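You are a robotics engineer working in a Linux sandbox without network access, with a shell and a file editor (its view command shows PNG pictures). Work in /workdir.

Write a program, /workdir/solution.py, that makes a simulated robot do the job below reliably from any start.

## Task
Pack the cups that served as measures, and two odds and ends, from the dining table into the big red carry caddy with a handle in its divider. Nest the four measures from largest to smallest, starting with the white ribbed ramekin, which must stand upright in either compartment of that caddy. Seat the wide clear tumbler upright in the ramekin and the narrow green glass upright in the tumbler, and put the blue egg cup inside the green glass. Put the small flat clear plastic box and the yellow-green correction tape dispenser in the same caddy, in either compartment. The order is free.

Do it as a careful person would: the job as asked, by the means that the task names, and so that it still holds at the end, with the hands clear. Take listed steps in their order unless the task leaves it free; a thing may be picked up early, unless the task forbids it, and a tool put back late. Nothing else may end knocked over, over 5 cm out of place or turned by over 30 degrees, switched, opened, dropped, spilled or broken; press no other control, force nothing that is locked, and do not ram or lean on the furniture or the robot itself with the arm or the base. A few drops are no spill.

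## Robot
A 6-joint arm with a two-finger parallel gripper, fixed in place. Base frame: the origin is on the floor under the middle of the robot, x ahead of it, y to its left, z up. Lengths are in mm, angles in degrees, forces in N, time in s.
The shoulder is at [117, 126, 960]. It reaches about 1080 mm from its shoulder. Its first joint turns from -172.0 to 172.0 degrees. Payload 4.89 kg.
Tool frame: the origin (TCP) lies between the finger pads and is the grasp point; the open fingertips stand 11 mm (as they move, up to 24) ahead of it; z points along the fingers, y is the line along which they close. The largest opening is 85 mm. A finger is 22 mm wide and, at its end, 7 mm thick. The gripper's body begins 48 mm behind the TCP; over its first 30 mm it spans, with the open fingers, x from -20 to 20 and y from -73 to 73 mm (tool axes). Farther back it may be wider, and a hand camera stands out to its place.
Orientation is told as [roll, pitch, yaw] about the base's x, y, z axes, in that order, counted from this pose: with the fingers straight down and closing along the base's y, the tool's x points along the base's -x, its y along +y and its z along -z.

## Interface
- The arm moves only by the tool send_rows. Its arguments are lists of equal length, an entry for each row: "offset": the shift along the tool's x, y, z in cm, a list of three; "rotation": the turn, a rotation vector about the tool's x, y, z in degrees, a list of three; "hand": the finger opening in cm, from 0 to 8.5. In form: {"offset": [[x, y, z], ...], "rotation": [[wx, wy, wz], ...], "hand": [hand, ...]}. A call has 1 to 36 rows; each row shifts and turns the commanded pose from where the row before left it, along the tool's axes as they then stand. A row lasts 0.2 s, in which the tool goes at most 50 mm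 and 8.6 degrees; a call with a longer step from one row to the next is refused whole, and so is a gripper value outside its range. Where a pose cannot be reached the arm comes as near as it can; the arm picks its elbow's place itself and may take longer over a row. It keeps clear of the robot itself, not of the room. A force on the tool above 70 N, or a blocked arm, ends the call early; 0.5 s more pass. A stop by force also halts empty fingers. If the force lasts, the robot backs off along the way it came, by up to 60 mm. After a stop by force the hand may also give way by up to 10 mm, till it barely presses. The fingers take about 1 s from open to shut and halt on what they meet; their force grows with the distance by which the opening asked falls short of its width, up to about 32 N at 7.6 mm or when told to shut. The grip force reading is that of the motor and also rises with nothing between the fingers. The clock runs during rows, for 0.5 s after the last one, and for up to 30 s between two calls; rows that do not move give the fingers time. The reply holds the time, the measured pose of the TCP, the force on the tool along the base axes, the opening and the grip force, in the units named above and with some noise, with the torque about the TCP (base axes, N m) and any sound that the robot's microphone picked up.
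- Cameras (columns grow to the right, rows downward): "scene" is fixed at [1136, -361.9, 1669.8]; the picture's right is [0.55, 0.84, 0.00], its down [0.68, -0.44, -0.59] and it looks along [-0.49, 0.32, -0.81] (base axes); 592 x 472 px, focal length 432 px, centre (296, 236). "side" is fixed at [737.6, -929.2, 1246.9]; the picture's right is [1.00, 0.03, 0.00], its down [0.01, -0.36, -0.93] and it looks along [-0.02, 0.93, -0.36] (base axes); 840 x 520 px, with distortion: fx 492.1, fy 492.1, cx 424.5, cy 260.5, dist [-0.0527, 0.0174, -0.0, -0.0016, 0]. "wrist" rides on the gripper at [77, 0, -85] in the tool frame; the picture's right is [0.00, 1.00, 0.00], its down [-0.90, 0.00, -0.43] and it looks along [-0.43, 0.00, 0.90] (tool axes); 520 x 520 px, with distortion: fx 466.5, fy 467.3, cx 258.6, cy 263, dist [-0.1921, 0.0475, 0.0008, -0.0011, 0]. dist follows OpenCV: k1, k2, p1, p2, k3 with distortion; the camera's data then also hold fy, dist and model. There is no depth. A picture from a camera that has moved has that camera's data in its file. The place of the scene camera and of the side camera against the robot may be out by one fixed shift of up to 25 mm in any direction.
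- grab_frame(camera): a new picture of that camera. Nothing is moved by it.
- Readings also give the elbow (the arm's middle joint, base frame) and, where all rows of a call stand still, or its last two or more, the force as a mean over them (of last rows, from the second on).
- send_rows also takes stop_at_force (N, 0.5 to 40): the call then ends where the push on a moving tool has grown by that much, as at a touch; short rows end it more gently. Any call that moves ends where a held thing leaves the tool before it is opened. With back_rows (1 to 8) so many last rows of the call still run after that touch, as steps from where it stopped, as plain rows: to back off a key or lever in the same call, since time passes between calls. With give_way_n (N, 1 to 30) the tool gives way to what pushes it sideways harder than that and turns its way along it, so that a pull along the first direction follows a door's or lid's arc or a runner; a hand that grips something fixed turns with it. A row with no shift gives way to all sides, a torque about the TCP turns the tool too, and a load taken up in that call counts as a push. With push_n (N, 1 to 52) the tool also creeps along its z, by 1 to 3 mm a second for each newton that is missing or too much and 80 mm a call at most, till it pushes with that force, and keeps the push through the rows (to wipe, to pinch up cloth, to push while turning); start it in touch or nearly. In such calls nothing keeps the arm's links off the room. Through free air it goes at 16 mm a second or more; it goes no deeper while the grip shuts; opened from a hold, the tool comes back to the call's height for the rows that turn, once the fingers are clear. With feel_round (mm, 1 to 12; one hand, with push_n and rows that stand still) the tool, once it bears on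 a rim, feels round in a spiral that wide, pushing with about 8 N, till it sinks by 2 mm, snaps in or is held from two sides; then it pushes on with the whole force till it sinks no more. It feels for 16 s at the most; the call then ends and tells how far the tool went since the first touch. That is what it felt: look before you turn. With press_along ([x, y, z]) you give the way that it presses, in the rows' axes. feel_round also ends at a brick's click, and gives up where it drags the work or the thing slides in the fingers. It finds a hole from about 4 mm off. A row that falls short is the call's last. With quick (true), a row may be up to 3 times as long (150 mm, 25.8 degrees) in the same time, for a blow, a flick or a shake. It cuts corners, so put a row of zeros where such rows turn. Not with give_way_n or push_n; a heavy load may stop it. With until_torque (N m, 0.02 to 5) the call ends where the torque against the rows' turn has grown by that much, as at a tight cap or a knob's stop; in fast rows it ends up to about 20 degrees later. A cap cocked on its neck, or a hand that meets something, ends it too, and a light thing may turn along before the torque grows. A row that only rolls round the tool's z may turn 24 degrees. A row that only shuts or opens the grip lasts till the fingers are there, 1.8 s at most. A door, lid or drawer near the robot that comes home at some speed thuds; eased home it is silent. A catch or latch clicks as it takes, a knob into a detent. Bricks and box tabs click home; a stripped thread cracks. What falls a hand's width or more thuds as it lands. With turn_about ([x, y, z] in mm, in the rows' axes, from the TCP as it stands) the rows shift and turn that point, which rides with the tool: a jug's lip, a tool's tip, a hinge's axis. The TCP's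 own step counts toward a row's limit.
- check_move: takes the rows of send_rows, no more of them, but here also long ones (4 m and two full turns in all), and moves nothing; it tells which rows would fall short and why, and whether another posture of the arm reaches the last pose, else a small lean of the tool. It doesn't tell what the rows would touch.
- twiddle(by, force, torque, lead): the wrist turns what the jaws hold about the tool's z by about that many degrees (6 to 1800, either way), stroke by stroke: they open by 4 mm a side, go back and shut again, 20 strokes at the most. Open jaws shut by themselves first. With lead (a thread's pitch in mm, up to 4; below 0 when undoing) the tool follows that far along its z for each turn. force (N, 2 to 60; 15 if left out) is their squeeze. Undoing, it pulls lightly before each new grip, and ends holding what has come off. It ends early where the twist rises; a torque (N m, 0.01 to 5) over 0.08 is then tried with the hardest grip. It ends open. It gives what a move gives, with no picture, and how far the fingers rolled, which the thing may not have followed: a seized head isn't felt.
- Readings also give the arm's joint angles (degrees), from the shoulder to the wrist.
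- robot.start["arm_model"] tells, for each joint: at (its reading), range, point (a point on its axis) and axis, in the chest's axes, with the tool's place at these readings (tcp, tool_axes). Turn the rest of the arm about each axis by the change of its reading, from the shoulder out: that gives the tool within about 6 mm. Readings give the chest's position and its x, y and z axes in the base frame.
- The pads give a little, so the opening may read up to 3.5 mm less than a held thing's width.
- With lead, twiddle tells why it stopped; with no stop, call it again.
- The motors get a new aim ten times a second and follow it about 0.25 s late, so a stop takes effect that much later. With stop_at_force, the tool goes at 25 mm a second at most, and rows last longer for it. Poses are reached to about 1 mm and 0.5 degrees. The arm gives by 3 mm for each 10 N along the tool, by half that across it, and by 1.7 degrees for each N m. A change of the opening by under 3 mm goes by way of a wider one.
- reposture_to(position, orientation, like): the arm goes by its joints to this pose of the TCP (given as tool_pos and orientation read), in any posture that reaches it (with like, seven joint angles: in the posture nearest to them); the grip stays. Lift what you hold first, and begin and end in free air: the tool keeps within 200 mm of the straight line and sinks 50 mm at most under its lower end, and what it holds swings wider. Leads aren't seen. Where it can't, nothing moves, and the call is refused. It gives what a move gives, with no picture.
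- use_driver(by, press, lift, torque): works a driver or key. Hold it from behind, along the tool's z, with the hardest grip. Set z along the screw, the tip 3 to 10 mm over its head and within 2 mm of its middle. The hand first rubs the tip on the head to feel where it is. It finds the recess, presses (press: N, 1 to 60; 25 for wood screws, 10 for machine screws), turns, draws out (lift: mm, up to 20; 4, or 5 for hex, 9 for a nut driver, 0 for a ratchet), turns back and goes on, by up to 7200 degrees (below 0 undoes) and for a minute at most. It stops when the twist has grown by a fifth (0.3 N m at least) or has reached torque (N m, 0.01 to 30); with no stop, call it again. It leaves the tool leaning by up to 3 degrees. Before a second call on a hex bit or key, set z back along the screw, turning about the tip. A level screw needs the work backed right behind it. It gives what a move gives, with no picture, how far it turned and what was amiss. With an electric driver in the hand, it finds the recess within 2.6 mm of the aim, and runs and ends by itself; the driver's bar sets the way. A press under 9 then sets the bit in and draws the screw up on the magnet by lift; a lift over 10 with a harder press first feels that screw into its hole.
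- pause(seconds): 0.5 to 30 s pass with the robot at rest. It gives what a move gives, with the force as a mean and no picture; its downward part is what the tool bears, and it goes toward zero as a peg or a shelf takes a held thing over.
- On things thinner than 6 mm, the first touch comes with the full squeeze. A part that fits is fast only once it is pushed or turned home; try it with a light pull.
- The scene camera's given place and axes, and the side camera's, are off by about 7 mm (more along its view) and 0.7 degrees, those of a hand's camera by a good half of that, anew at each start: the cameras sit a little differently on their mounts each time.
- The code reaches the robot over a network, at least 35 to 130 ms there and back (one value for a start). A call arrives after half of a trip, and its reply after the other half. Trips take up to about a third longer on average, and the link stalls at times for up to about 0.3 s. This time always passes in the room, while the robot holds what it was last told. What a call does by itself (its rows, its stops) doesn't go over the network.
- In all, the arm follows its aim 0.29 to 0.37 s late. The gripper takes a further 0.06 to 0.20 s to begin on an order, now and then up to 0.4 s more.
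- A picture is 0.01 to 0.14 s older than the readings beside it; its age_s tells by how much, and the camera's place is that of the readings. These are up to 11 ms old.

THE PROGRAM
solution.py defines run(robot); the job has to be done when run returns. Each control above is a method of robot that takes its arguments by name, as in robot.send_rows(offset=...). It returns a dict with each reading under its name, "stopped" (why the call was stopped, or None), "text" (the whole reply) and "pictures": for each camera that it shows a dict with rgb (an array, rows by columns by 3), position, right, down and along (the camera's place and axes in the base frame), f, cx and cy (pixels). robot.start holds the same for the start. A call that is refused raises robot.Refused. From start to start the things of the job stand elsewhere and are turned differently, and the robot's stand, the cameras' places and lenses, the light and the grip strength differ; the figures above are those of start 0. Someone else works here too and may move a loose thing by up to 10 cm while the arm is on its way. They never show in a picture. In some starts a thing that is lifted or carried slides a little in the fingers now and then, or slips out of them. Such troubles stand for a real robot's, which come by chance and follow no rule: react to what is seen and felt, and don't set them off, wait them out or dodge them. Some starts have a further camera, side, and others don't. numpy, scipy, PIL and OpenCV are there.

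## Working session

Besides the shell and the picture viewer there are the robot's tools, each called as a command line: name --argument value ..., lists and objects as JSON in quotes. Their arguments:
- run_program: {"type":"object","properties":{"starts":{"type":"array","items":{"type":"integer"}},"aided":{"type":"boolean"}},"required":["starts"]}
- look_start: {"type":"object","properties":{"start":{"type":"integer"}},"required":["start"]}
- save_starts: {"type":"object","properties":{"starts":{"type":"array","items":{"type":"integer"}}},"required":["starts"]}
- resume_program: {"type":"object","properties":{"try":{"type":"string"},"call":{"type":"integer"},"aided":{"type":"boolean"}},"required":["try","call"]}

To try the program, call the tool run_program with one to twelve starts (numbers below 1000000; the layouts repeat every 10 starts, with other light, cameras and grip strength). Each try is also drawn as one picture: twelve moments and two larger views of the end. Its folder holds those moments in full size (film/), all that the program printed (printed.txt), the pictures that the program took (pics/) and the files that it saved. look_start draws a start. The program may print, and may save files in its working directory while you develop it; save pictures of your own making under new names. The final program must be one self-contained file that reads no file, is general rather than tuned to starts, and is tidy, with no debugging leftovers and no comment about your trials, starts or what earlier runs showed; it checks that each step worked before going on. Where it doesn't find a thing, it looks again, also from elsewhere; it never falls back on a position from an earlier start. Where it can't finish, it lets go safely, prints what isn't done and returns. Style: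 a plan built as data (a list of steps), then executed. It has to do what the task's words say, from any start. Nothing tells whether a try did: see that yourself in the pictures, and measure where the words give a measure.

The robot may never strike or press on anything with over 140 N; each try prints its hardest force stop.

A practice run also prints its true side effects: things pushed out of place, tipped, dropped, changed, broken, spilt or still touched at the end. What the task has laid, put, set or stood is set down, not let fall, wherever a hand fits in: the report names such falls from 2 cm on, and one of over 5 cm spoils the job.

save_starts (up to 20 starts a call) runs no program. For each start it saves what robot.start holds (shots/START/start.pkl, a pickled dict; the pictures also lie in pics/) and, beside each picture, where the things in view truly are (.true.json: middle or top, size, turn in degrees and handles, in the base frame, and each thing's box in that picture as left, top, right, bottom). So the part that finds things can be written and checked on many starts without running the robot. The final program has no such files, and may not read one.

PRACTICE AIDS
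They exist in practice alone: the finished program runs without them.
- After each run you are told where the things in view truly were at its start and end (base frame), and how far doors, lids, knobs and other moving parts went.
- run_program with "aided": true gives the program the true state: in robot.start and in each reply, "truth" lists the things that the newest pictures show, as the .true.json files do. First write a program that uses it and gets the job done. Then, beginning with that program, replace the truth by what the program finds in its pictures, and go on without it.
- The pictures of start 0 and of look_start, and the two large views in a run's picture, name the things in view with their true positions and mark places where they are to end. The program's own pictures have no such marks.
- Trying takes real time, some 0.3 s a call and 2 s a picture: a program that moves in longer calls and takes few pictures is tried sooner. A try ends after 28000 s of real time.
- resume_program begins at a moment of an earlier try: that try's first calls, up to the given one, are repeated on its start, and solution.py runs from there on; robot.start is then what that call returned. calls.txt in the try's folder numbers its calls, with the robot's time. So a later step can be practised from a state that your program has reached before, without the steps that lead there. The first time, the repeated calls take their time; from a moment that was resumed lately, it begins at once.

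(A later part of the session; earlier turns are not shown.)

```bash
cd /workdir && sed -n 1,470p solution.py
```

```text
"""Nest four measuring cups in the red carry caddy and pack two odds and ends beside them.

Lengths are in mm and angles in degrees. A pose of the tool is [x, y, z, roll, pitch, yaw].
"""
from collections import namedtuple
from contextlib import suppress
from dataclasses import dataclass, field, replace
from itertools import product

import cv2
import numpy as np
from scipy.optimize import least_squares
from scipy.spatial.transform import Rotation

# ---------------------------------------------------------------- the plan

CADDY, RAMEKIN, TUMBLER, GLASS = "carry caddy", "ramekin", "tumbler", "green glass"
EGG_CUP, BOX, TAPE = "egg cup", "clear box", "correction tape"

Step = namedtuple("Step", "name grip into")
PLAN = [
    Step(RAMEKIN, "rim", CADDY),
    Step(TUMBLER, "outside", RAMEKIN),
    Step(GLASS, "outside", TUMBLER),
    Step(EGG_CUP, "inside", GLASS),
    Step(BOX, "sides", CADDY),
    Step(TAPE, "sides", CADDY),
]


class Trouble(Exception):
    """A step did not go as it should."""


class OutOfReach(Trouble):
    """The arm did not get to where it was sent."""


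class Lost(Trouble):
    """A thing was looked for everywhere, in vain."""


# ---------------------------------------------------------------- geometry

AXES = np.eye(3)
UP = AXES[2]
FINGERS_DOWN = np.diag([-1.0, 1.0, -1.0])


def turn(axis, angle):
    return Rotation.from_euler(axis, angle, degrees=True).as_matrix()


def tool_axes(pose):
    return turn("xyz", np.asarray(pose, float)[..., 3:]) @ FINGERS_DOWN


def from_tool(pose, points):
    return pose[:3] + points @ tool_axes(pose).T


def wrapped(angle, about=0.0):
    return (angle - about + 180) % 360 - 180 + about


def raised(pose, by):
    return pose + np.array([0, 0, by, 0, 0, 0])


def unit(vectors):
    return vectors / np.maximum(np.linalg.norm(vectors, axis=-1, keepdims=True), 1e-9)


def apart(a, b):
    """Level distance of two points."""
    return np.linalg.norm(np.asarray(a)[..., :2] - np.asarray(b)[..., :2], axis=-1)


def along(corners, spacing):
    """Evenly spread points on a line of corners."""
    corners = np.asarray(corners, float)
    run = np.r_[0, np.cumsum(np.linalg.norm(np.diff(corners, axis=0), axis=1))]
    stations = np.linspace(0, run[-1], int(run[-1] / spacing) + 2)
    return np.column_stack([np.interp(stations, run, values) for values in corners.T])


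def loop(length, width, corner, z):
    """A closed level line: a rectangle with round corners."""
    quarters = []
    for quarter, signs in enumerate(((1, 1), (-1, 1), (-1, -1), (1, -1))):
        angles = np.radians(90 * quarter + np.arange(0, 91, 10))
        middle = np.array([length / 2 - corner, width / 2 - corner]) * signs
        quarters.append(np.c_[middle + corner * np.c_[np.cos(angles), np.sin(angles)], 0 * angles + z])
    return np.vstack(quarters + [quarters[0][:1]])


def ring(radius, z):
    return loop(2 * radius, 2 * radius, radius, z)


def outside(*excess):
    """Signed distance from a box, given how far points lie beyond each pair of its faces."""
    excess = np.stack(np.broadcast_arrays(*excess))
    return np.linalg.norm(np.maximum(excess, 0), axis=0) + np.minimum(excess.max(axis=0), 0)


# ---------------------------------------------------------------- the things

# A test on red, green and blue, and the least share of a thing's pixels that passes it.
Colour = namedtuple("Colour", "test share")
RED = Colour(lambda r, g, b: (r > 1.4 * g) & (r > 1.4 * b), 0.4)
WHITE = Colour(lambda r, g, b: (r < 1.2 * g) & (abs(b - g) < 0.17 * g), 0.3)
GREEN = Colour(lambda r, g, b: (g > 0.92 * r) & (b < 0.95 * g), 0.2)
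BLUE = Colour(lambda r, g, b: (b > 1.35 * r) & (b > 1.15 * g), 0.03)
LIME = Colour(lambda r, g, b: (g > 0.88 * r) & (b < 0.6 * g), 0.3)
CLEAR = Colour(lambda r, g, b: r >= 0, 0.5)

# Each shape has its origin in the middle of its foot. It tells its outline from above, its sharp
# edges that show from any side, points on its hull, and how far a point is from it.


@dataclass(frozen=True)
class Cup:
    height: float
    rim: float  # outer radius at the top
    foot: float  # outer radius at the bottom
    wall: float
    floor: float  # height of the inner floor
    colour: Colour = CLEAR
    bends: tuple = ()  # radius and height of each bend in its wall

    @property
    def flare(self):
        return np.degrees(np.arctan2(self.rim - self.foot, self.height))

    def outline(self):
        return ring(self.rim - 0.5, self.height)

    def edges(self):
        return [self.outline(), ring(self.rim - self.wall + 0.5, self.height)]

    def hull(self):
        return np.vstack([ring(self.rim, self.height), ring(self.foot, 0)])

    def distance(self, x, y, z):
        return outside(np.hypot(x, y) - self.rim, z - self.height)


@dataclass(frozen=True)
class Tipped:
    """A cup on its side."""

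    cup: Cup
    way: int  # 1 with its mouth along x, -1 against it

    @property
    def height(self):
        return 2 * self.cup.rim

    @property
    def colour(self):
        return self.cup.colour

    def lying(self):
        cup = self.cup
        return Thing(cup, np.array([-self.way * cup.height / 2, 0, cup.foot]), turn("y", self.way * (90 - cup.flare)))

    def contour(self, eye):
        """The closed line that bounds it as seen from that point: its sides and the near half of each end."""
        cup, lying = self.cup, self.lying()
        side = np.array([(0, radius, z) for radius, z in [(cup.foot, 0), *cup.bends, (cup.rim, cup.height)]])
        mouth, bottom = (ring(radius, z)[np.r_[30:40, :10]] for radius, z in side[[-1, 0], 1:])
        x, y, _ = lying.to_own(eye)
        line = np.vstack([side, mouth[::-1], side[::-1] * [1, -1, 1], bottom])
        return lying.to_world(line @ turn("z", np.degrees(np.arctan2(y, x))).T)

    def outline(self):
        return self.contour(UP * 1000) * [1, 1, 0] + self.cup.rim * UP

    def hull(self):
        return self.lying().hull()

    def distance(self, x, y, z):
        return outside(abs(x) - self.cup.height / 2, np.hypot(y, z - self.cup.rim) - self.cup.rim)


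@dataclass(frozen=True)
class Block:
    length: float
    width: float
    height: float
    bevel: float
    colour: Colour = CLEAR

    def outline(self):
        return loop(self.length, self.width, self.bevel, self.height - self.bevel)

    def edges(self):
        return [self.outline()] if self.bevel < 2 else []

    def hull(self):
        inset = 2 * self.bevel
        sides = [loop(self.length, self.width, self.bevel, z) for z in (self.bevel, self.height - self.bevel)]
        faces = [loop(self.length - inset, self.width - inset, 0, z) for z in (0, self.height)]
        return np.unique(np.vstack([line[::3] for line in sides + faces]), axis=0)

    def distance(self, x, y, z):
        return outside(abs(x) - self.length / 2, abs(y) - self.width / 2, z - self.height)


@dataclass(frozen=True)
class Caddy:
    length: float = 360
    width: float = 260
    height: float = 118  # of the rim
    corner: float = 30
    taper: float = 15  # by so much the walls draw in toward the floor
    wall: float = 6
    floor: float = 4
    divider: Block = Block(196, 11, 210, 0)  # its level top; from there it slopes down to the rim
    lane: float = 61  # from the divider's middle to the middle of a compartment
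    colour: Colour = RED

    def outline(self, inset=0.5, drop=0):
        return loop(self.length - 2 * inset, self.width - 2 * inset, self.corner, self.height - drop)

    def edges(self):
        return [self.outline(), self.outline(self.wall), self.divider.outline()]

    def hull(self):
        return np.vstack([self.outline(), self.outline(self.taper, self.height)])

    def contains(self, x, y, z):
        return bool(abs(x) < self.length / 2 - self.taper and abs(y) < self.width / 2 - self.taper and z < self.height)

    def distance(self, x, y, z):
        """The floor is left out."""
        x, y = abs(x), abs(y)
        inset = np.interp(z, [0, self.height], [self.taper, 0]) + self.wall / 2
        beyond_end, beyond_side = x + inset - self.length / 2, y + inset - self.width / 2
        from_wall = outside(beyond_end + self.corner, beyond_side + self.corner) - self.corner
        wall = outside(abs(from_wall) - self.wall / 2, z - self.height)
        slope = unit(np.array([self.divider.height - self.height, (self.length - self.divider.length) / 2]))
        over_slope = (x - self.divider.length / 2) * slope[0] + (z - self.divider.height) * slope[1]
        over_top = np.maximum.reduce([z - self.divider.height, over_slope, beyond_end])
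        return np.minimum(wall, outside(y - self.divider.width / 2, over_top))


def stances(cup):
    return [cup, Tipped(cup, 1), Tipped(cup, -1)]


# The ways in which each thing can stand or lie, the usual one first.
SHAPES = {
    CADDY: [Caddy()],
    RAMEKIN: [Cup(46, 45, 41, 5, 8, WHITE)],
    TUMBLER: stances(Cup(92, 40, 34, 2.5, 12)),
    GLASS: stances(Cup(130, 34, 29, 2, 8, GREEN)),
    EGG_CUP: stances(Cup(62, 25, 21, 3.5, 30, BLUE, ((20, 3), (12, 10), (10, 24), (19, 30), (23, 38)))),
    BOX: [Block(70, 45, 22, 1), Block(70, 22, 45, 1)],
    TAPE: [Block(85, 28, 45, 7, LIME), Block(85, 45, 28, 7, LIME)],
}


@dataclass(eq=False)
class Thing:
    """A shape at a place: the middle of its foot, and its axes as columns."""

    shape: object
    foot: np.ndarray
    axes: np.ndarray = field(default_factory=AXES.copy)

    @property
    def top(self):
        return self.to_world([0, 0, self.shape.height])

    @property
    def middle(self):
        return (self.foot + self.top) / 2

    @property
    def yaw(self):
        return np.degrees(np.arctan2(self.axes[1, 0], self.axes[0, 0]))

    @property
    def tilt(self):
        return np.degrees(np.arccos(min(self.axes[2, 2], 1)))

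    def to_world(self, points):
        return self.foot + np.asarray(points, float) @ self.axes.T

    def to_own(self, points):
        return (np.asarray(points, float) - self.foot) @ self.axes

    def hull(self):
        return self.to_world(self.shape.hull())

    def distance(self, points):
        return self.shape.distance(*np.moveaxis(self.to_own(points), -1, 0))

    def holding(self, thing):
        """A thing that is given in this one's frame, in the base frame."""
        return Thing(thing.shape, self.to_world(thing.foot), self.axes @ thing.axes)

    def carried_by(self, pose):
        """This thing, given in the tool frame, in the base frame."""
        return Thing(self.shape, from_tool(pose, self.foot), tool_axes(pose) @ self.axes)

    def seen_from(self, pose):
        """This thing, given in the base frame, in the tool frame."""
        axes = tool_axes(pose)
        return Thing(self.shape, (self.foot - pose[:3]) @ axes, axes.T @ self.axes)


# ---------------------------------------------------------------- the arm

FULL_OPENING = 85
ROW_SHIFT, ROW_TURN, ROWS_PER_CALL = 45, 8, 36
LEAST_SPARE, GOOD_SPARE = 4, 30  # of the reach


class Arm:
    """Kinematics of the arm, and its moves in the base frame."""

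    def __init__(self, robot):
        self.robot = robot
        self.reading = robot.start
        self.opening = min(robot.start["gripper_width"], FULL_OPENING)
        model = robot.start["arm_model"]
        points, axes = np.array(model["point"]), np.array(model["axis"])
        side = axes[1]
        wrist = points[5] + axes[5] * ((points[6] - points[5]) @ axes[5])

        def span(a, b):
            return np.linalg.norm(np.cross(a - b, side))

        self.base = points[0] + robot.start["chest position"]
        self.upper_arm, self.forearm = span(points[3], points[1]), span(points[4], points[3])
        self.side_offset = (wrist - points[0]) @ side
        self.wrist_link = span(wrist, points[4])
        self.hand_length = np.linalg.norm(model["tcp"] - wrist)
        self.roll_range = model["range"][6][1] - 10

    @property
    def pose(self):
        return self.unwound(np.r_[self.reading["tool_pos"], self.reading["orientation"]])

    @property
    def width(self):
        return self.reading["gripper_width"]

    def picture(self, camera):
        return self.robot.grab_frame(camera=camera)["pictures"][camera]

    def bearing(self, point):
        """The way that the arm points when its wrist is over this point."""
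        x, y = (np.asarray(point)[..., :2] - self.base[:2]).T
        return np.degrees(np.arctan2(y, x) - np.arcsin(np.minimum(self.side_offset / np.hypot(x, y), 1)))

    def unwound(self, pose):
        """The same pose, with its yaw counted within the last joint's range."""
        wrist = pose[:3] - tool_axes(pose)[:, 2] * self.hand_length
        return np.r_[pose[:5], wrapped(pose[5], self.bearing(wrist))]

    def posture(self, poses):
        """For each pose: the reach that is left over, and points along the wrist's links."""
        poses = np.atleast_2d(poses)
        axes = tool_axes(poses)
        wrist = poses[:, :3] - axes[:, :, 2] * self.hand_length
        bearing = np.radians(self.bearing(wrist))
        side = np.c_[-np.sin(bearing), np.cos(bearing), 0 * bearing]
        link = unit(np.cross(axes[:, :, 2], side))
        knee = wrist - link * self.wrist_link
        forearm_end = knee - side * self.side_offset
        stretch = np.linalg.norm(forearm_end - self.base, axis=1)
        spare = np.minimum(self.upper_arm + self.forearm - stretch, stretch - 250)
        roll = np.degrees(np.arctan2((axes[:, :, 1] * link).sum(1), -(axes[:, :, 0] * link).sum(1)))
        spare = np.where(np.abs(roll) < self.roll_range, spare, -1000)
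        joints = [wrist, (wrist + knee) / 2, knee, (knee + forearm_end) / 2, forearm_end]
        return spare, np.stack(joints, axis=1)

    def within_reach(self, pose, spare=10):
        """The pose, drawn in toward the robot as far as the arm's length asks."""
        inward = np.r_[unit(self.base[:2] - pose[:2]), 0, 0, 0, 0]
        poses = pose + np.arange(0, 400, 2)[:, None] * inward
        return poses[np.argmax(self.posture(poses)[0] >= spare)]

    def follow(self, poses, **options):
        """Sends one row for each pose. Returns why the arm stopped early, or None."""
        offsets, rotations, places, last = [], [], [], self.pose
        for pose in poses:
            axes = tool_axes(last)
            shift = pose[:3] - last[:3]
            spin = Rotation.from_matrix(axes.T @ tool_axes(pose)).as_rotvec(degrees=True)
            parts = int(max(np.linalg.norm(shift) / 49, np.linalg.norm(spin) / 8.4)) + 1
            for part in range(parts):
                places.append(last[:3] + shift * (part + 1) / parts)
                offsets.append((shift @ axes / parts / 10).tolist())
                rotations.append((spin / parts).tolist())
                axes = axes @ Rotation.from_rotvec(spin / parts, degrees=True).as_matrix()
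            last = pose
        for first in range(0, len(offsets), ROWS_PER_CALL):
            rows = slice(first, first + ROWS_PER_CALL)
            hand = [self.opening / 10] * len(offsets[rows])
            self.reading = self.robot.send_rows(
                offset=offsets[rows], rotation=rotations[rows], hand=hand, **options)
            if self.reading["stopped"]:
                return self.reading["stopped"]
            if np.linalg.norm(self.pose[:3] - places[rows][-1]) > 25:
                raise OutOfReach("the arm cannot get there")
        return None

    def glide(self, poses):
        """Follows the poses through free air."""
        if stopped := self.follow(poses):
            raise Trouble(stopped)

    @staticmethod
    def line(start, goal, step):
        way = goal - start
        rows = int(max(np.linalg.norm(way[:3]) / step, np.linalg.norm(way[3:]) / ROW_TURN)) + 1
        return [start + way * (i + 1) / rows for i in range(rows)]

    def move(self, goal, step=20):
        """Straight to the goal."""
        goal = self.unwound(goal)
        self.glide(self.line(self.pose, goal, step) + [goal])

    def travel(self, goal, height, step=ROW_SHIFT):
        """Up to the height, across, and down to the goal, drawn in wherever the reach ends."""
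        start, goal = self.pose, self.unwound(goal)
        corners = [start, raised(start, max(height - start[2], 0)), raised(goal, max(height - goal[2], 0)), goal]
        poses = []
        for a, b in zip(corners, corners[1:]):
            if np.abs(a - b).max() > 1:
                poses += self.line(a, b, step) + [b]
        self.glide([self.within_reach(pose, LEAST_SPARE) for pose in poses or [goal]])

    def settle(self, goal, within=0.7):
        """Takes out what the joints' play has left between the tool and the goal."""
        for _ in range(3):
            error = self.pose - self.unwound(goal)
            if np.abs(error[:2]).max() < within and abs(error[2]) < 2 * within and np.abs(error[3:]).max() < 1:
                return
            self.move(goal)

    def feel_to(self, goal, force, step=5):
        """A slow straight move that ends where something is touched. Returns whether it was."""
        stopped = self.follow(self.line(self.pose, self.unwound(goal), step), stop_at_force=force)
        if stopped and "as much as was asked" not in stopped:
            raise Trouble(stopped)
        return bool(stopped)

    def set_opening(self, opening):
        self.opening = float(np.clip(opening, 0, FULL_OPENING))
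        self.follow([self.pose] * 3)


# ---------------------------------------------------------------- the hand

WRIST_RADIUS = 82  # around the joints of the wrist and the end of the forearm
LEAST_GAP, GOOD_GAP = 2, 12
HOVER = 45  # over a grasp, for a last look
PAD = Block(22, 37.5, 6.5, 5)  # a finger's pad, lying on its face


def finger_tip(opening):
    """How far the fingertips stand ahead of the TCP."""
    return np.sqrt(57**2 - (opening / 2 - 6) ** 2) - 33
```

run_program --starts '[60,61,62,63,64,65,66,67,68,69,70,71]' --aided false

```text
start 60: the program ran to its end; ended at 426 s after 238 calls; force stops 0; side effects: none; picture: runs/020_start60/film.png
truly, at the start (base frame, mm): ramekin middle [621.0, -180.0, 795.0], turned 179.0 degrees; carry caddy middle [741.0, 50.0, 876.0], turned 0.0 degrees; tumbler middle [760.0, -200.0, 816.0], turned 180.0 degrees; water glass middle [937.0, -361.0, 835.0], turned 154.0 degrees; egg cup middle [650.0, -320.0, 801.0], turned 180.0 degrees; clear clip box middle [635.0, -437.0, 781.0], turned -175.0 degrees; correction tape middle [809.0, -370.0, 792.0], turned -32.0 degrees
truly, at the end (base frame, mm): ramekin middle [661.0, -10.0, 798.0], turned -116.0 degrees; carry caddy middle [741.0, 50.0, 876.0], turned 0.0 degrees; tumbler middle [662.0, -9.0, 829.0], turned -108.0 degrees; water glass middle [662.0, -9.0, 860.0], turned -126.0 degrees; egg cup middle [664.0, -10.0, 835.0], turned 64.0 degrees; clear clip box middle [660.0, 117.0, 786.0], turned 90.0 degrees; correction tape middle [779.0, -10.0, 797.0], turned 90.0 degrees; kraft gift bag middle [968.0, -76.0, 851.0], turned -96.0 degrees; kraft gift bag middle [1064.0, -52.0, 853.0], turned -94.0 degrees

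start 61: the program ran to its end; ended at 414 s after 234 calls; force stops 0; side effects: none; picture: runs/020_start61/film.png
truly, at the start (base frame, mm): ramekin middle [621.0, -130.0, 795.0], turned 179.0 degrees; carry caddy middle [741.0, 100.0, 876.0], turned 0.0 degrees; tumbler middle [760.0, -150.0, 816.0], turned 180.0 degrees; water glass middle [922.0, -257.0, 835.0], turned 138.0 degrees; egg cup middle [650.0, -270.0, 801.0], turned 180.0 degrees; clear clip box middle [635.0, -388.0, 781.0], turned -175.0 degrees; correction tape middle [831.0, -253.0, 792.0], turned -78.0 degrees; gym towel middle [233.0, -539.0, 871.0], its own corners [[361.0, -631.0, 894.0], [350.0, -450.0, 849.0], [159.0, -462.0, 773.0], [115.0, -632.0, 824.0]], 72% lying open
truly, at the end (base frame, mm): ramekin middle [661.0, 38.0, 798.0], turned -120.0 degrees; carry caddy middle [741.0, 100.0, 876.0], turned 0.0 degrees; tumbler middle [663.0, 39.0, 829.0], turned -112.0 degrees; water glass middle [663.0, 39.0, 860.0], turned -161.0 degrees; egg cup middle [664.0, 38.0, 835.0], turned 59.0 degrees; clear clip box middle [661.0, 158.0, 786.0], turned 90.0 degrees; correction tape middle [780.0, 42.0, 797.0], turned -90.0 degrees; kraft gift bag middle [968.0, -26.0, 851.0], turned -96.0 degrees; kraft gift bag middle [1064.0, -3.0, 853.0], turned -94.0 degrees

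start 62: the program ran to its end; ended at 443 s after 256 calls; force stops 0; side effects: none; picture: runs/020_start62/film.png
truly, at the start (base frame, mm): ramekin middle [621.0, -230.0, 795.0], turned 179.0 degrees; carry caddy middle [741.0, 0.0, 876.0], turned 0.0 degrees; tumbler middle [760.0, -250.0, 816.0], turned 180.0 degrees; water glass middle [952.0, -325.0, 835.0], turned 0.0 degrees; egg cup middle [650.0, -370.0, 801.0], turned 180.0 degrees; clear clip box middle [635.0, -487.0, 781.0], turned -175.0 degrees; correction tape middle [844.0, -372.0, 792.0], turned -18.0 degrees
truly, at the end (base frame, mm): ramekin middle [665.0, -63.0, 798.0], turned -113.0 degrees; carry caddy middle [742.0, -1.0, 876.0], turned 0.0 degrees; tumbler middle [667.0, -65.0, 829.0], turned -105.0 degrees; water glass middle [668.0, -64.0, 860.0], turned 59.0 degrees; egg cup middle [670.0, -65.0, 835.0], turned 70.0 degrees; clear clip box middle [661.0, 62.0, 786.0], turned 90.0 degrees; correction tape middle [783.0, -58.0, 797.0], turned 90.0 degrees; kraft gift bag middle [968.0, -126.0, 851.0], turned -96.0 degrees; kraft gift bag middle [1064.0, -102.0, 853.0], turned -94.0 degrees

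start 63: the program ran to its end; ended at 421 s after 239 calls; force stops 0; side effects: none; picture: runs/020_start63/film.png
truly, at the start (base frame, mm): ramekin middle [382.0, -566.0, 795.0], turned 134.0 degrees; carry caddy middle [630.0, -488.0, 876.0], turned -45.0 degrees; tumbler middle [467.0, -679.0, 816.0], turned 135.0 degrees; water glass middle [431.0, -792.0, 835.0], turned 105.0 degrees; egg cup middle [304.0, -686.0, 801.0], turned 135.0 degrees; clear clip box middle [210.0, -758.0, 781.0], turned 140.0 degrees; correction tape middle [493.0, -892.0, 792.0], turned 3.0 degrees
truly, at the end (base frame, mm): ramekin middle [531.0, -477.0, 798.0], turned -166.0 degrees; carry caddy middle [630.0, -488.0, 876.0], turned -45.0 degrees; tumbler middle [533.0, -478.0, 829.0], turned -141.0 degrees; water glass middle [531.0, -478.0, 860.0], turned 155.0 degrees; egg cup middle [531.0, -482.0, 835.0], turned 15.0 degrees; clear clip box middle [616.0, -390.0, 786.0], turned -135.0 degrees; correction tape middle [619.0, -556.0, 797.0], turned 45.0 degrees; kraft gift bag middle [702.0, -738.0, 851.0], turned -141.0 degrees; kraft gift bag middle [786.0, -789.0, 853.0], turned -139.0 degrees

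start 64: the program ran to its end; ended at 464 s after 266 calls; force stops 0; side effects: none; picture: runs/020_start64/film.png
truly, at the start (base frame, mm): ramekin middle [671.0, -130.0, 795.0], turned 179.0 degrees; carry caddy middle [791.0, 100.0, 876.0], turned 0.0 degrees; tumbler middle [810.0, -150.0, 816.0], turned 180.0 degrees; water glass middle [914.0, -257.0, 835.0], turned -38.0 degrees; egg cup middle [700.0, -270.0, 801.0], turned -180.0 degrees; clear clip box middle [685.0, -387.0, 781.0], turned -175.0 degrees; correction tape middle [837.0, -365.0, 792.0], turned -57.0 degrees; gym towel middle [283.0, -539.0, 871.0], its own corners [[412.0, -631.0, 894.0], [400.0, -449.0, 849.0], [210.0, -462.0, 773.0], [166.0, -632.0, 824.0]], 72% lying open
truly, at the end (base frame, mm): ramekin middle [712.0, 36.0, 798.0], turned -118.0 degrees; carry caddy middle [791.0, 100.0, 876.0], turned 0.0 degrees; tumbler middle [714.0, 38.0, 829.0], turned -134.0 degrees; water glass middle [712.0, 35.0, 860.0], turned 3.0 degrees; egg cup middle [715.0, 34.0, 835.0], turned 66.0 degrees; clear clip box middle [709.0, 160.0, 786.0], turned 90.0 degrees; correction tape middle [870.0, 42.0, 797.0], turned -90.0 degrees; kraft gift bag middle [1018.0, -26.0, 851.0], turned -96.0 degrees; kraft gift bag middle [1114.0, -2.0, 853.0], turned -94.0 degrees

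start 65: the program ran to its end; ended at 486 s after 264 calls; force stops 0; side effects: none; picture: runs/020_start65/film.png
truly, at the start (base frame, mm): ramekin middle [671.0, -230.0, 795.0], turned 179.0 degrees; carry caddy middle [791.0, 0.0, 876.0], turned 0.0 degrees; tumbler middle [810.0, -250.0, 816.0], turned 180.0 degrees; water glass middle [881.0, -380.0, 835.0], turned -126.0 degrees; egg cup middle [700.0, -370.0, 801.0], turned 180.0 degrees; clear clip box middle [685.0, -488.0, 781.0], turned -175.0 degrees; correction tape middle [993.0, -431.0, 792.0], turned -33.0 degrees
truly, at the end (base frame, mm): ramekin middle [715.0, -62.0, 798.0], turned -113.0 degrees; carry caddy middle [791.0, 0.0, 876.0], turned 0.0 degrees; tumbler middle [717.0, -62.0, 829.0], turned -107.0 degrees; water glass middle [716.0, -62.0, 860.0], turned 172.0 degrees; egg cup middle [718.0, -64.0, 835.0], turned 63.0 degrees; clear clip box middle [712.0, 58.0, 786.0], turned 90.0 degrees; correction tape middle [831.0, -63.0, 797.0], turned -90.0 degrees; kraft gift bag middle [1018.0, -126.0, 851.0], turned -96.0 degrees; kraft gift bag middle [1114.0, -103.0, 853.0], turned -94.0 degrees

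start 66: the program ran to its end; ended at 416 s after 238 calls; force stops 0; side effects: none; picture: runs/020_start66/film.png
truly, at the start (base frame, mm): ramekin middle [621.0, -180.0, 795.0], turned 179.0 degrees; carry caddy middle [741.0, 50.0, 876.0], turned 0.0 degrees; tumbler middle [760.0, -200.0, 816.0], turned 180.0 degrees; water glass middle [815.0, -417.0, 835.0], turned 118.0 degrees; egg cup middle [650.0, -320.0, 801.0], turned 180.0 degrees; clear clip box middle [635.0, -438.0, 781.0], turned -175.0 degrees; correction tape middle [915.0, -361.0, 792.0], turned 117.0 degrees; coral t-shirt middle [370.0, -26.0, 806.0], its own corners (two of the hem, then the upper outer ends) [[433.0, 281.0, 705.0], [243.0, 229.0, 627.0], [261.0, -245.0, 614.0], [647.0, -141.0, 771.0]], the middle of its top edge [397.0, -283.0, 822.0], 56% lying open
truly, at the end (base frame, mm): ramekin middle [661.0, -11.0, 798.0], turned -114.0 degrees; carry caddy middle [741.0, 49.0, 876.0], turned 0.0 degrees; tumbler middle [663.0, -11.0, 829.0], turned -108.0 degrees; water glass middle [660.0, -11.0, 860.0], turned -140.0 degrees; egg cup middle [660.0, -12.0, 835.0], turned 65.0 degrees; clear clip box middle [660.0, 111.0, 786.0], turned 90.0 degrees; correction tape middle [781.0, -8.0, 797.0], turned -90.0 degrees; kraft gift bag middle [968.0, -76.0, 851.0], turned -96.0 degrees; kraft gift bag middle [1064.0, -53.0, 853.0], turned -94.0 degrees

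start 67: the program ran to its end; ended at 425 s after 237 calls; force stops 0; side effects: none; picture: runs/020_start67/film.png
truly, at the start (base frame, mm): ramekin middle [621.0, -130.0, 795.0], turned 179.0 degrees; carry caddy middle [741.0, 100.0, 876.0], turned 0.0 degrees; tumbler middle [760.0, -150.0, 816.0], turned 180.0 degrees; water glass middle [911.0, -285.0, 835.0], turned -88.0 degrees; egg cup middle [650.0, -270.0, 801.0], turned 180.0 degrees; clear clip box middle [635.0, -388.0, 781.0], turned -175.0 degrees; correction tape middle [810.0, -330.0, 792.0], turned 27.0 degrees; gym towel middle [233.0, -539.0, 871.0], its own corners [[361.0, -631.0, 894.0], [350.0, -450.0, 849.0], [159.0, -462.0, 773.0], [115.0, -632.0, 824.0]], 72% lying open
truly, at the end (base frame, mm): ramekin middle [661.0, 37.0, 798.0], turned -119.0 degrees; carry caddy middle [741.0, 100.0, 876.0], turned 0.0 degrees; tumbler middle [662.0, 38.0, 829.0], turned -112.0 degrees; water glass middle [659.0, 37.0, 860.0], turned -46.0 degrees; egg cup middle [659.0, 39.0, 835.0], turned 56.0 degrees; clear clip box middle [661.0, 163.0, 786.0], turned 90.0 degrees; correction tape middle [781.0, 41.0, 797.0], turned 90.0 degrees; kraft gift bag middle [968.0, -26.0, 851.0], turned -96.0 degrees; kraft gift bag middle [1064.0, -3.0, 853.0], turned -94.0 degrees

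start 68: the program ran to its end; ended at 431 s after 248 calls; force stops 0; side effects: none; picture: runs/020_start68/film.png
truly, at the start (base frame, mm): ramekin middle [621.0, -180.0, 795.0], turned 179.0 degrees; carry caddy middle [741.0, 50.0, 876.0], turned 0.0 degrees; tumbler middle [760.0, -200.0, 816.0], turned 180.0 degrees; water glass middle [938.0, -267.0, 835.0], turned 63.0 degrees; egg cup middle [650.0, -320.0, 801.0], turned 180.0 degrees; clear clip box middle [635.0, -437.0, 781.0], turned -175.0 degrees; correction tape middle [832.0, -401.0, 792.0], turned 16.0 degrees
truly, at the end (base frame, mm): ramekin middle [661.0, -14.0, 798.0], turned -117.0 degrees; carry caddy middle [741.0, 49.0, 876.0], turned 0.0 degrees; tumbler middle [661.0, -15.0, 829.0], turned -118.0 degrees; water glass middle [659.0, -14.0, 860.0], turned 118.0 degrees; egg cup middle [659.0, -14.0, 835.0], turned -98.0 degrees; clear clip box middle [660.0, 108.0, 786.0], turned 90.0 degrees; correction tape middle [782.0, -11.0, 797.0], turned 90.0 degrees; kraft gift bag middle [968.0, -76.0, 851.0], turned -96.0 degrees; kraft gift bag middle [1064.0, -52.0, 853.0], turned -94.0 degrees

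start 69: the program ran to its end; ended at 417 s after 251 calls; force stops 0; side effects: none; picture: runs/020_start69/film.png
truly, at the start (base frame, mm): ramekin middle [621.0, -130.0, 795.0], turned 179.0 degrees; carry caddy middle [741.0, 100.0, 876.0], turned 0.0 degrees; tumbler middle [760.0, -150.0, 816.0], turned 180.0 degrees; water glass middle [930.0, -283.0, 835.0], turned 126.0 degrees; egg cup middle [650.0, -270.0, 801.0], turned 180.0 degrees; clear clip box middle [635.0, -388.0, 781.0], turned -175.0 degrees; correction tape middle [805.0, -284.0, 792.0], turned 108.0 degrees
truly, at the end (base frame, mm): ramekin middle [664.0, 39.0, 798.0], turned -121.0 degrees; carry caddy middle [741.0, 99.0, 876.0], turned 0.0 degrees; tumbler middle [666.0, 38.0, 829.0], turned -134.0 degrees; water glass middle [666.0, 38.0, 860.0], turned -177.0 degrees; egg cup middle [666.0, 38.0, 835.0], turned 62.0 degrees; clear clip box middle [660.0, 159.0, 786.0], turned 90.0 degrees; correction tape middle [781.0, 40.0, 797.0], turned 90.0 degrees; kraft gift bag middle [968.0, -26.0, 851.0], turned -96.0 degrees; kraft gift bag middle [1064.0, -3.0, 853.0], turned -94.0 degrees

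start 70: the program ran to its end; ended at 431 s after 234 calls; force stops 0; side effects: none; picture: runs/020_start70/film.png
truly, at the start (base frame, mm): ramekin middle [621.0, -180.0, 795.0], turned 179.0 degrees; carry caddy middle [741.0, 50.0, 876.0], turned 0.0 degrees; tumbler middle [760.0, -200.0, 816.0], turned 180.0 degrees; water glass middle [937.0, -361.0, 835.0], turned 154.0 degrees; egg cup middle [650.0, -320.0, 801.0], turned 180.0 degrees; clear clip box middle [635.0, -437.0, 781.0], turned -175.0 degrees; correction tape middle [809.0, -370.0, 792.0], turned -32.0 degrees
truly, at the end (base frame, mm): ramekin middle [660.0, -11.0, 798.0], turned -116.0 degrees; carry caddy middle [741.0, 50.0, 876.0], turned 0.0 degrees; tumbler middle [663.0, -11.0, 829.0], turned -108.0 degrees; water glass middle [662.0, -11.0, 860.0], turned -130.0 degrees; egg cup middle [658.0, -10.0, 835.0], turned 63.0 degrees; clear clip box middle [659.0, 113.0, 786.0], turned 90.0 degrees; correction tape middle [780.0, -10.0, 797.0], turned 90.0 degrees; kraft gift bag middle [968.0, -76.0, 851.0], turned -96.0 degrees; kraft gift bag middle [1064.0, -52.0, 853.0], turned -94.0 degrees

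start 71: the program ran to its end; ended at 420 s after 236 calls; force stops 0; side effects: none; picture: runs/020_start71/film.png
truly, at the start (base frame, mm): ramekin middle [621.0, -130.0, 795.0], turned 179.0 degrees; carry caddy middle [741.0, 100.0, 876.0], turned 0.0 degrees; tumbler middle [760.0, -150.0, 816.0], turned 180.0 degrees; water glass middle [922.0, -257.0, 835.0], turned 138.0 degrees; egg cup middle [650.0, -270.0, 801.0], turned 180.0 degrees; clear clip box middle [635.0, -388.0, 781.0], turned -175.0 degrees; correction tape middle [831.0, -253.0, 792.0], turned -78.0 degrees
truly, at the end (base frame, mm): ramekin middle [663.0, 37.0, 798.0], turned -117.0 degrees; carry caddy middle [741.0, 99.0, 876.0], turned 0.0 degrees; tumbler middle [665.0, 38.0, 829.0], turned -112.0 degrees; water glass middle [664.0, 37.0, 860.0], turned -167.0 degrees; egg cup middle [666.0, 36.0, 835.0], turned 57.0 degrees; clear clip box middle [661.0, 159.0, 786.0], turned 90.0 degrees; correction tape middle [782.0, 41.0, 797.0], turned -90.0 degrees; kraft gift bag middle [968.0, -26.0, 851.0], turned -96.0 degrees; kraft gift bag middle [1064.0, -3.0, 853.0], turned -94.0 degrees
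```

```bash
cd /workdir && for s in 60 61 62 63 64 65 66 67 68 69 70 71; do echo "== $s"; cat runs/020_start$s/printed.txt; done; ls runs/020_start64; head -30 runs/020_start64/calls.txt
```

```text
== 60
== 61
== 62
== 63
== 64
== 65
== 66
== 67
== 68
== 69
== 70
== 71
calls.txt
film
film.png
pics
printed.txt
solution.py
1 0.1 s grab_frame
2 6.2 s grab_frame
3 6.3 s grab_frame
4 13.7 s send_rows
5 13.8 s grab_frame
6 16.5 s send_rows
7 16.5 s grab_frame
8 19.2 s send_rows
9 19.3 s grab_frame
10 22.3 s send_rows
11 22.3 s grab_frame
12 25.0 s send_rows
13 25.1 s grab_frame
14 27.8 s send_rows
15 27.8 s grab_frame
16 30.5 s send_rows
17 30.6 s grab_frame
18 33.3 s send_rows
19 33.4 s grab_frame
20 36.0 s send_rows
21 36.1 s grab_frame
22 49.7 s send_rows
23 49.8 s grab_frame
24 51.0 s send_rows
25 51.1 s grab_frame
26 53.4 s send_rows
27 55.6 s send_rows
28 55.7 s grab_frame
29 56.8 s send_rows
30 59.3 s send_rows
```

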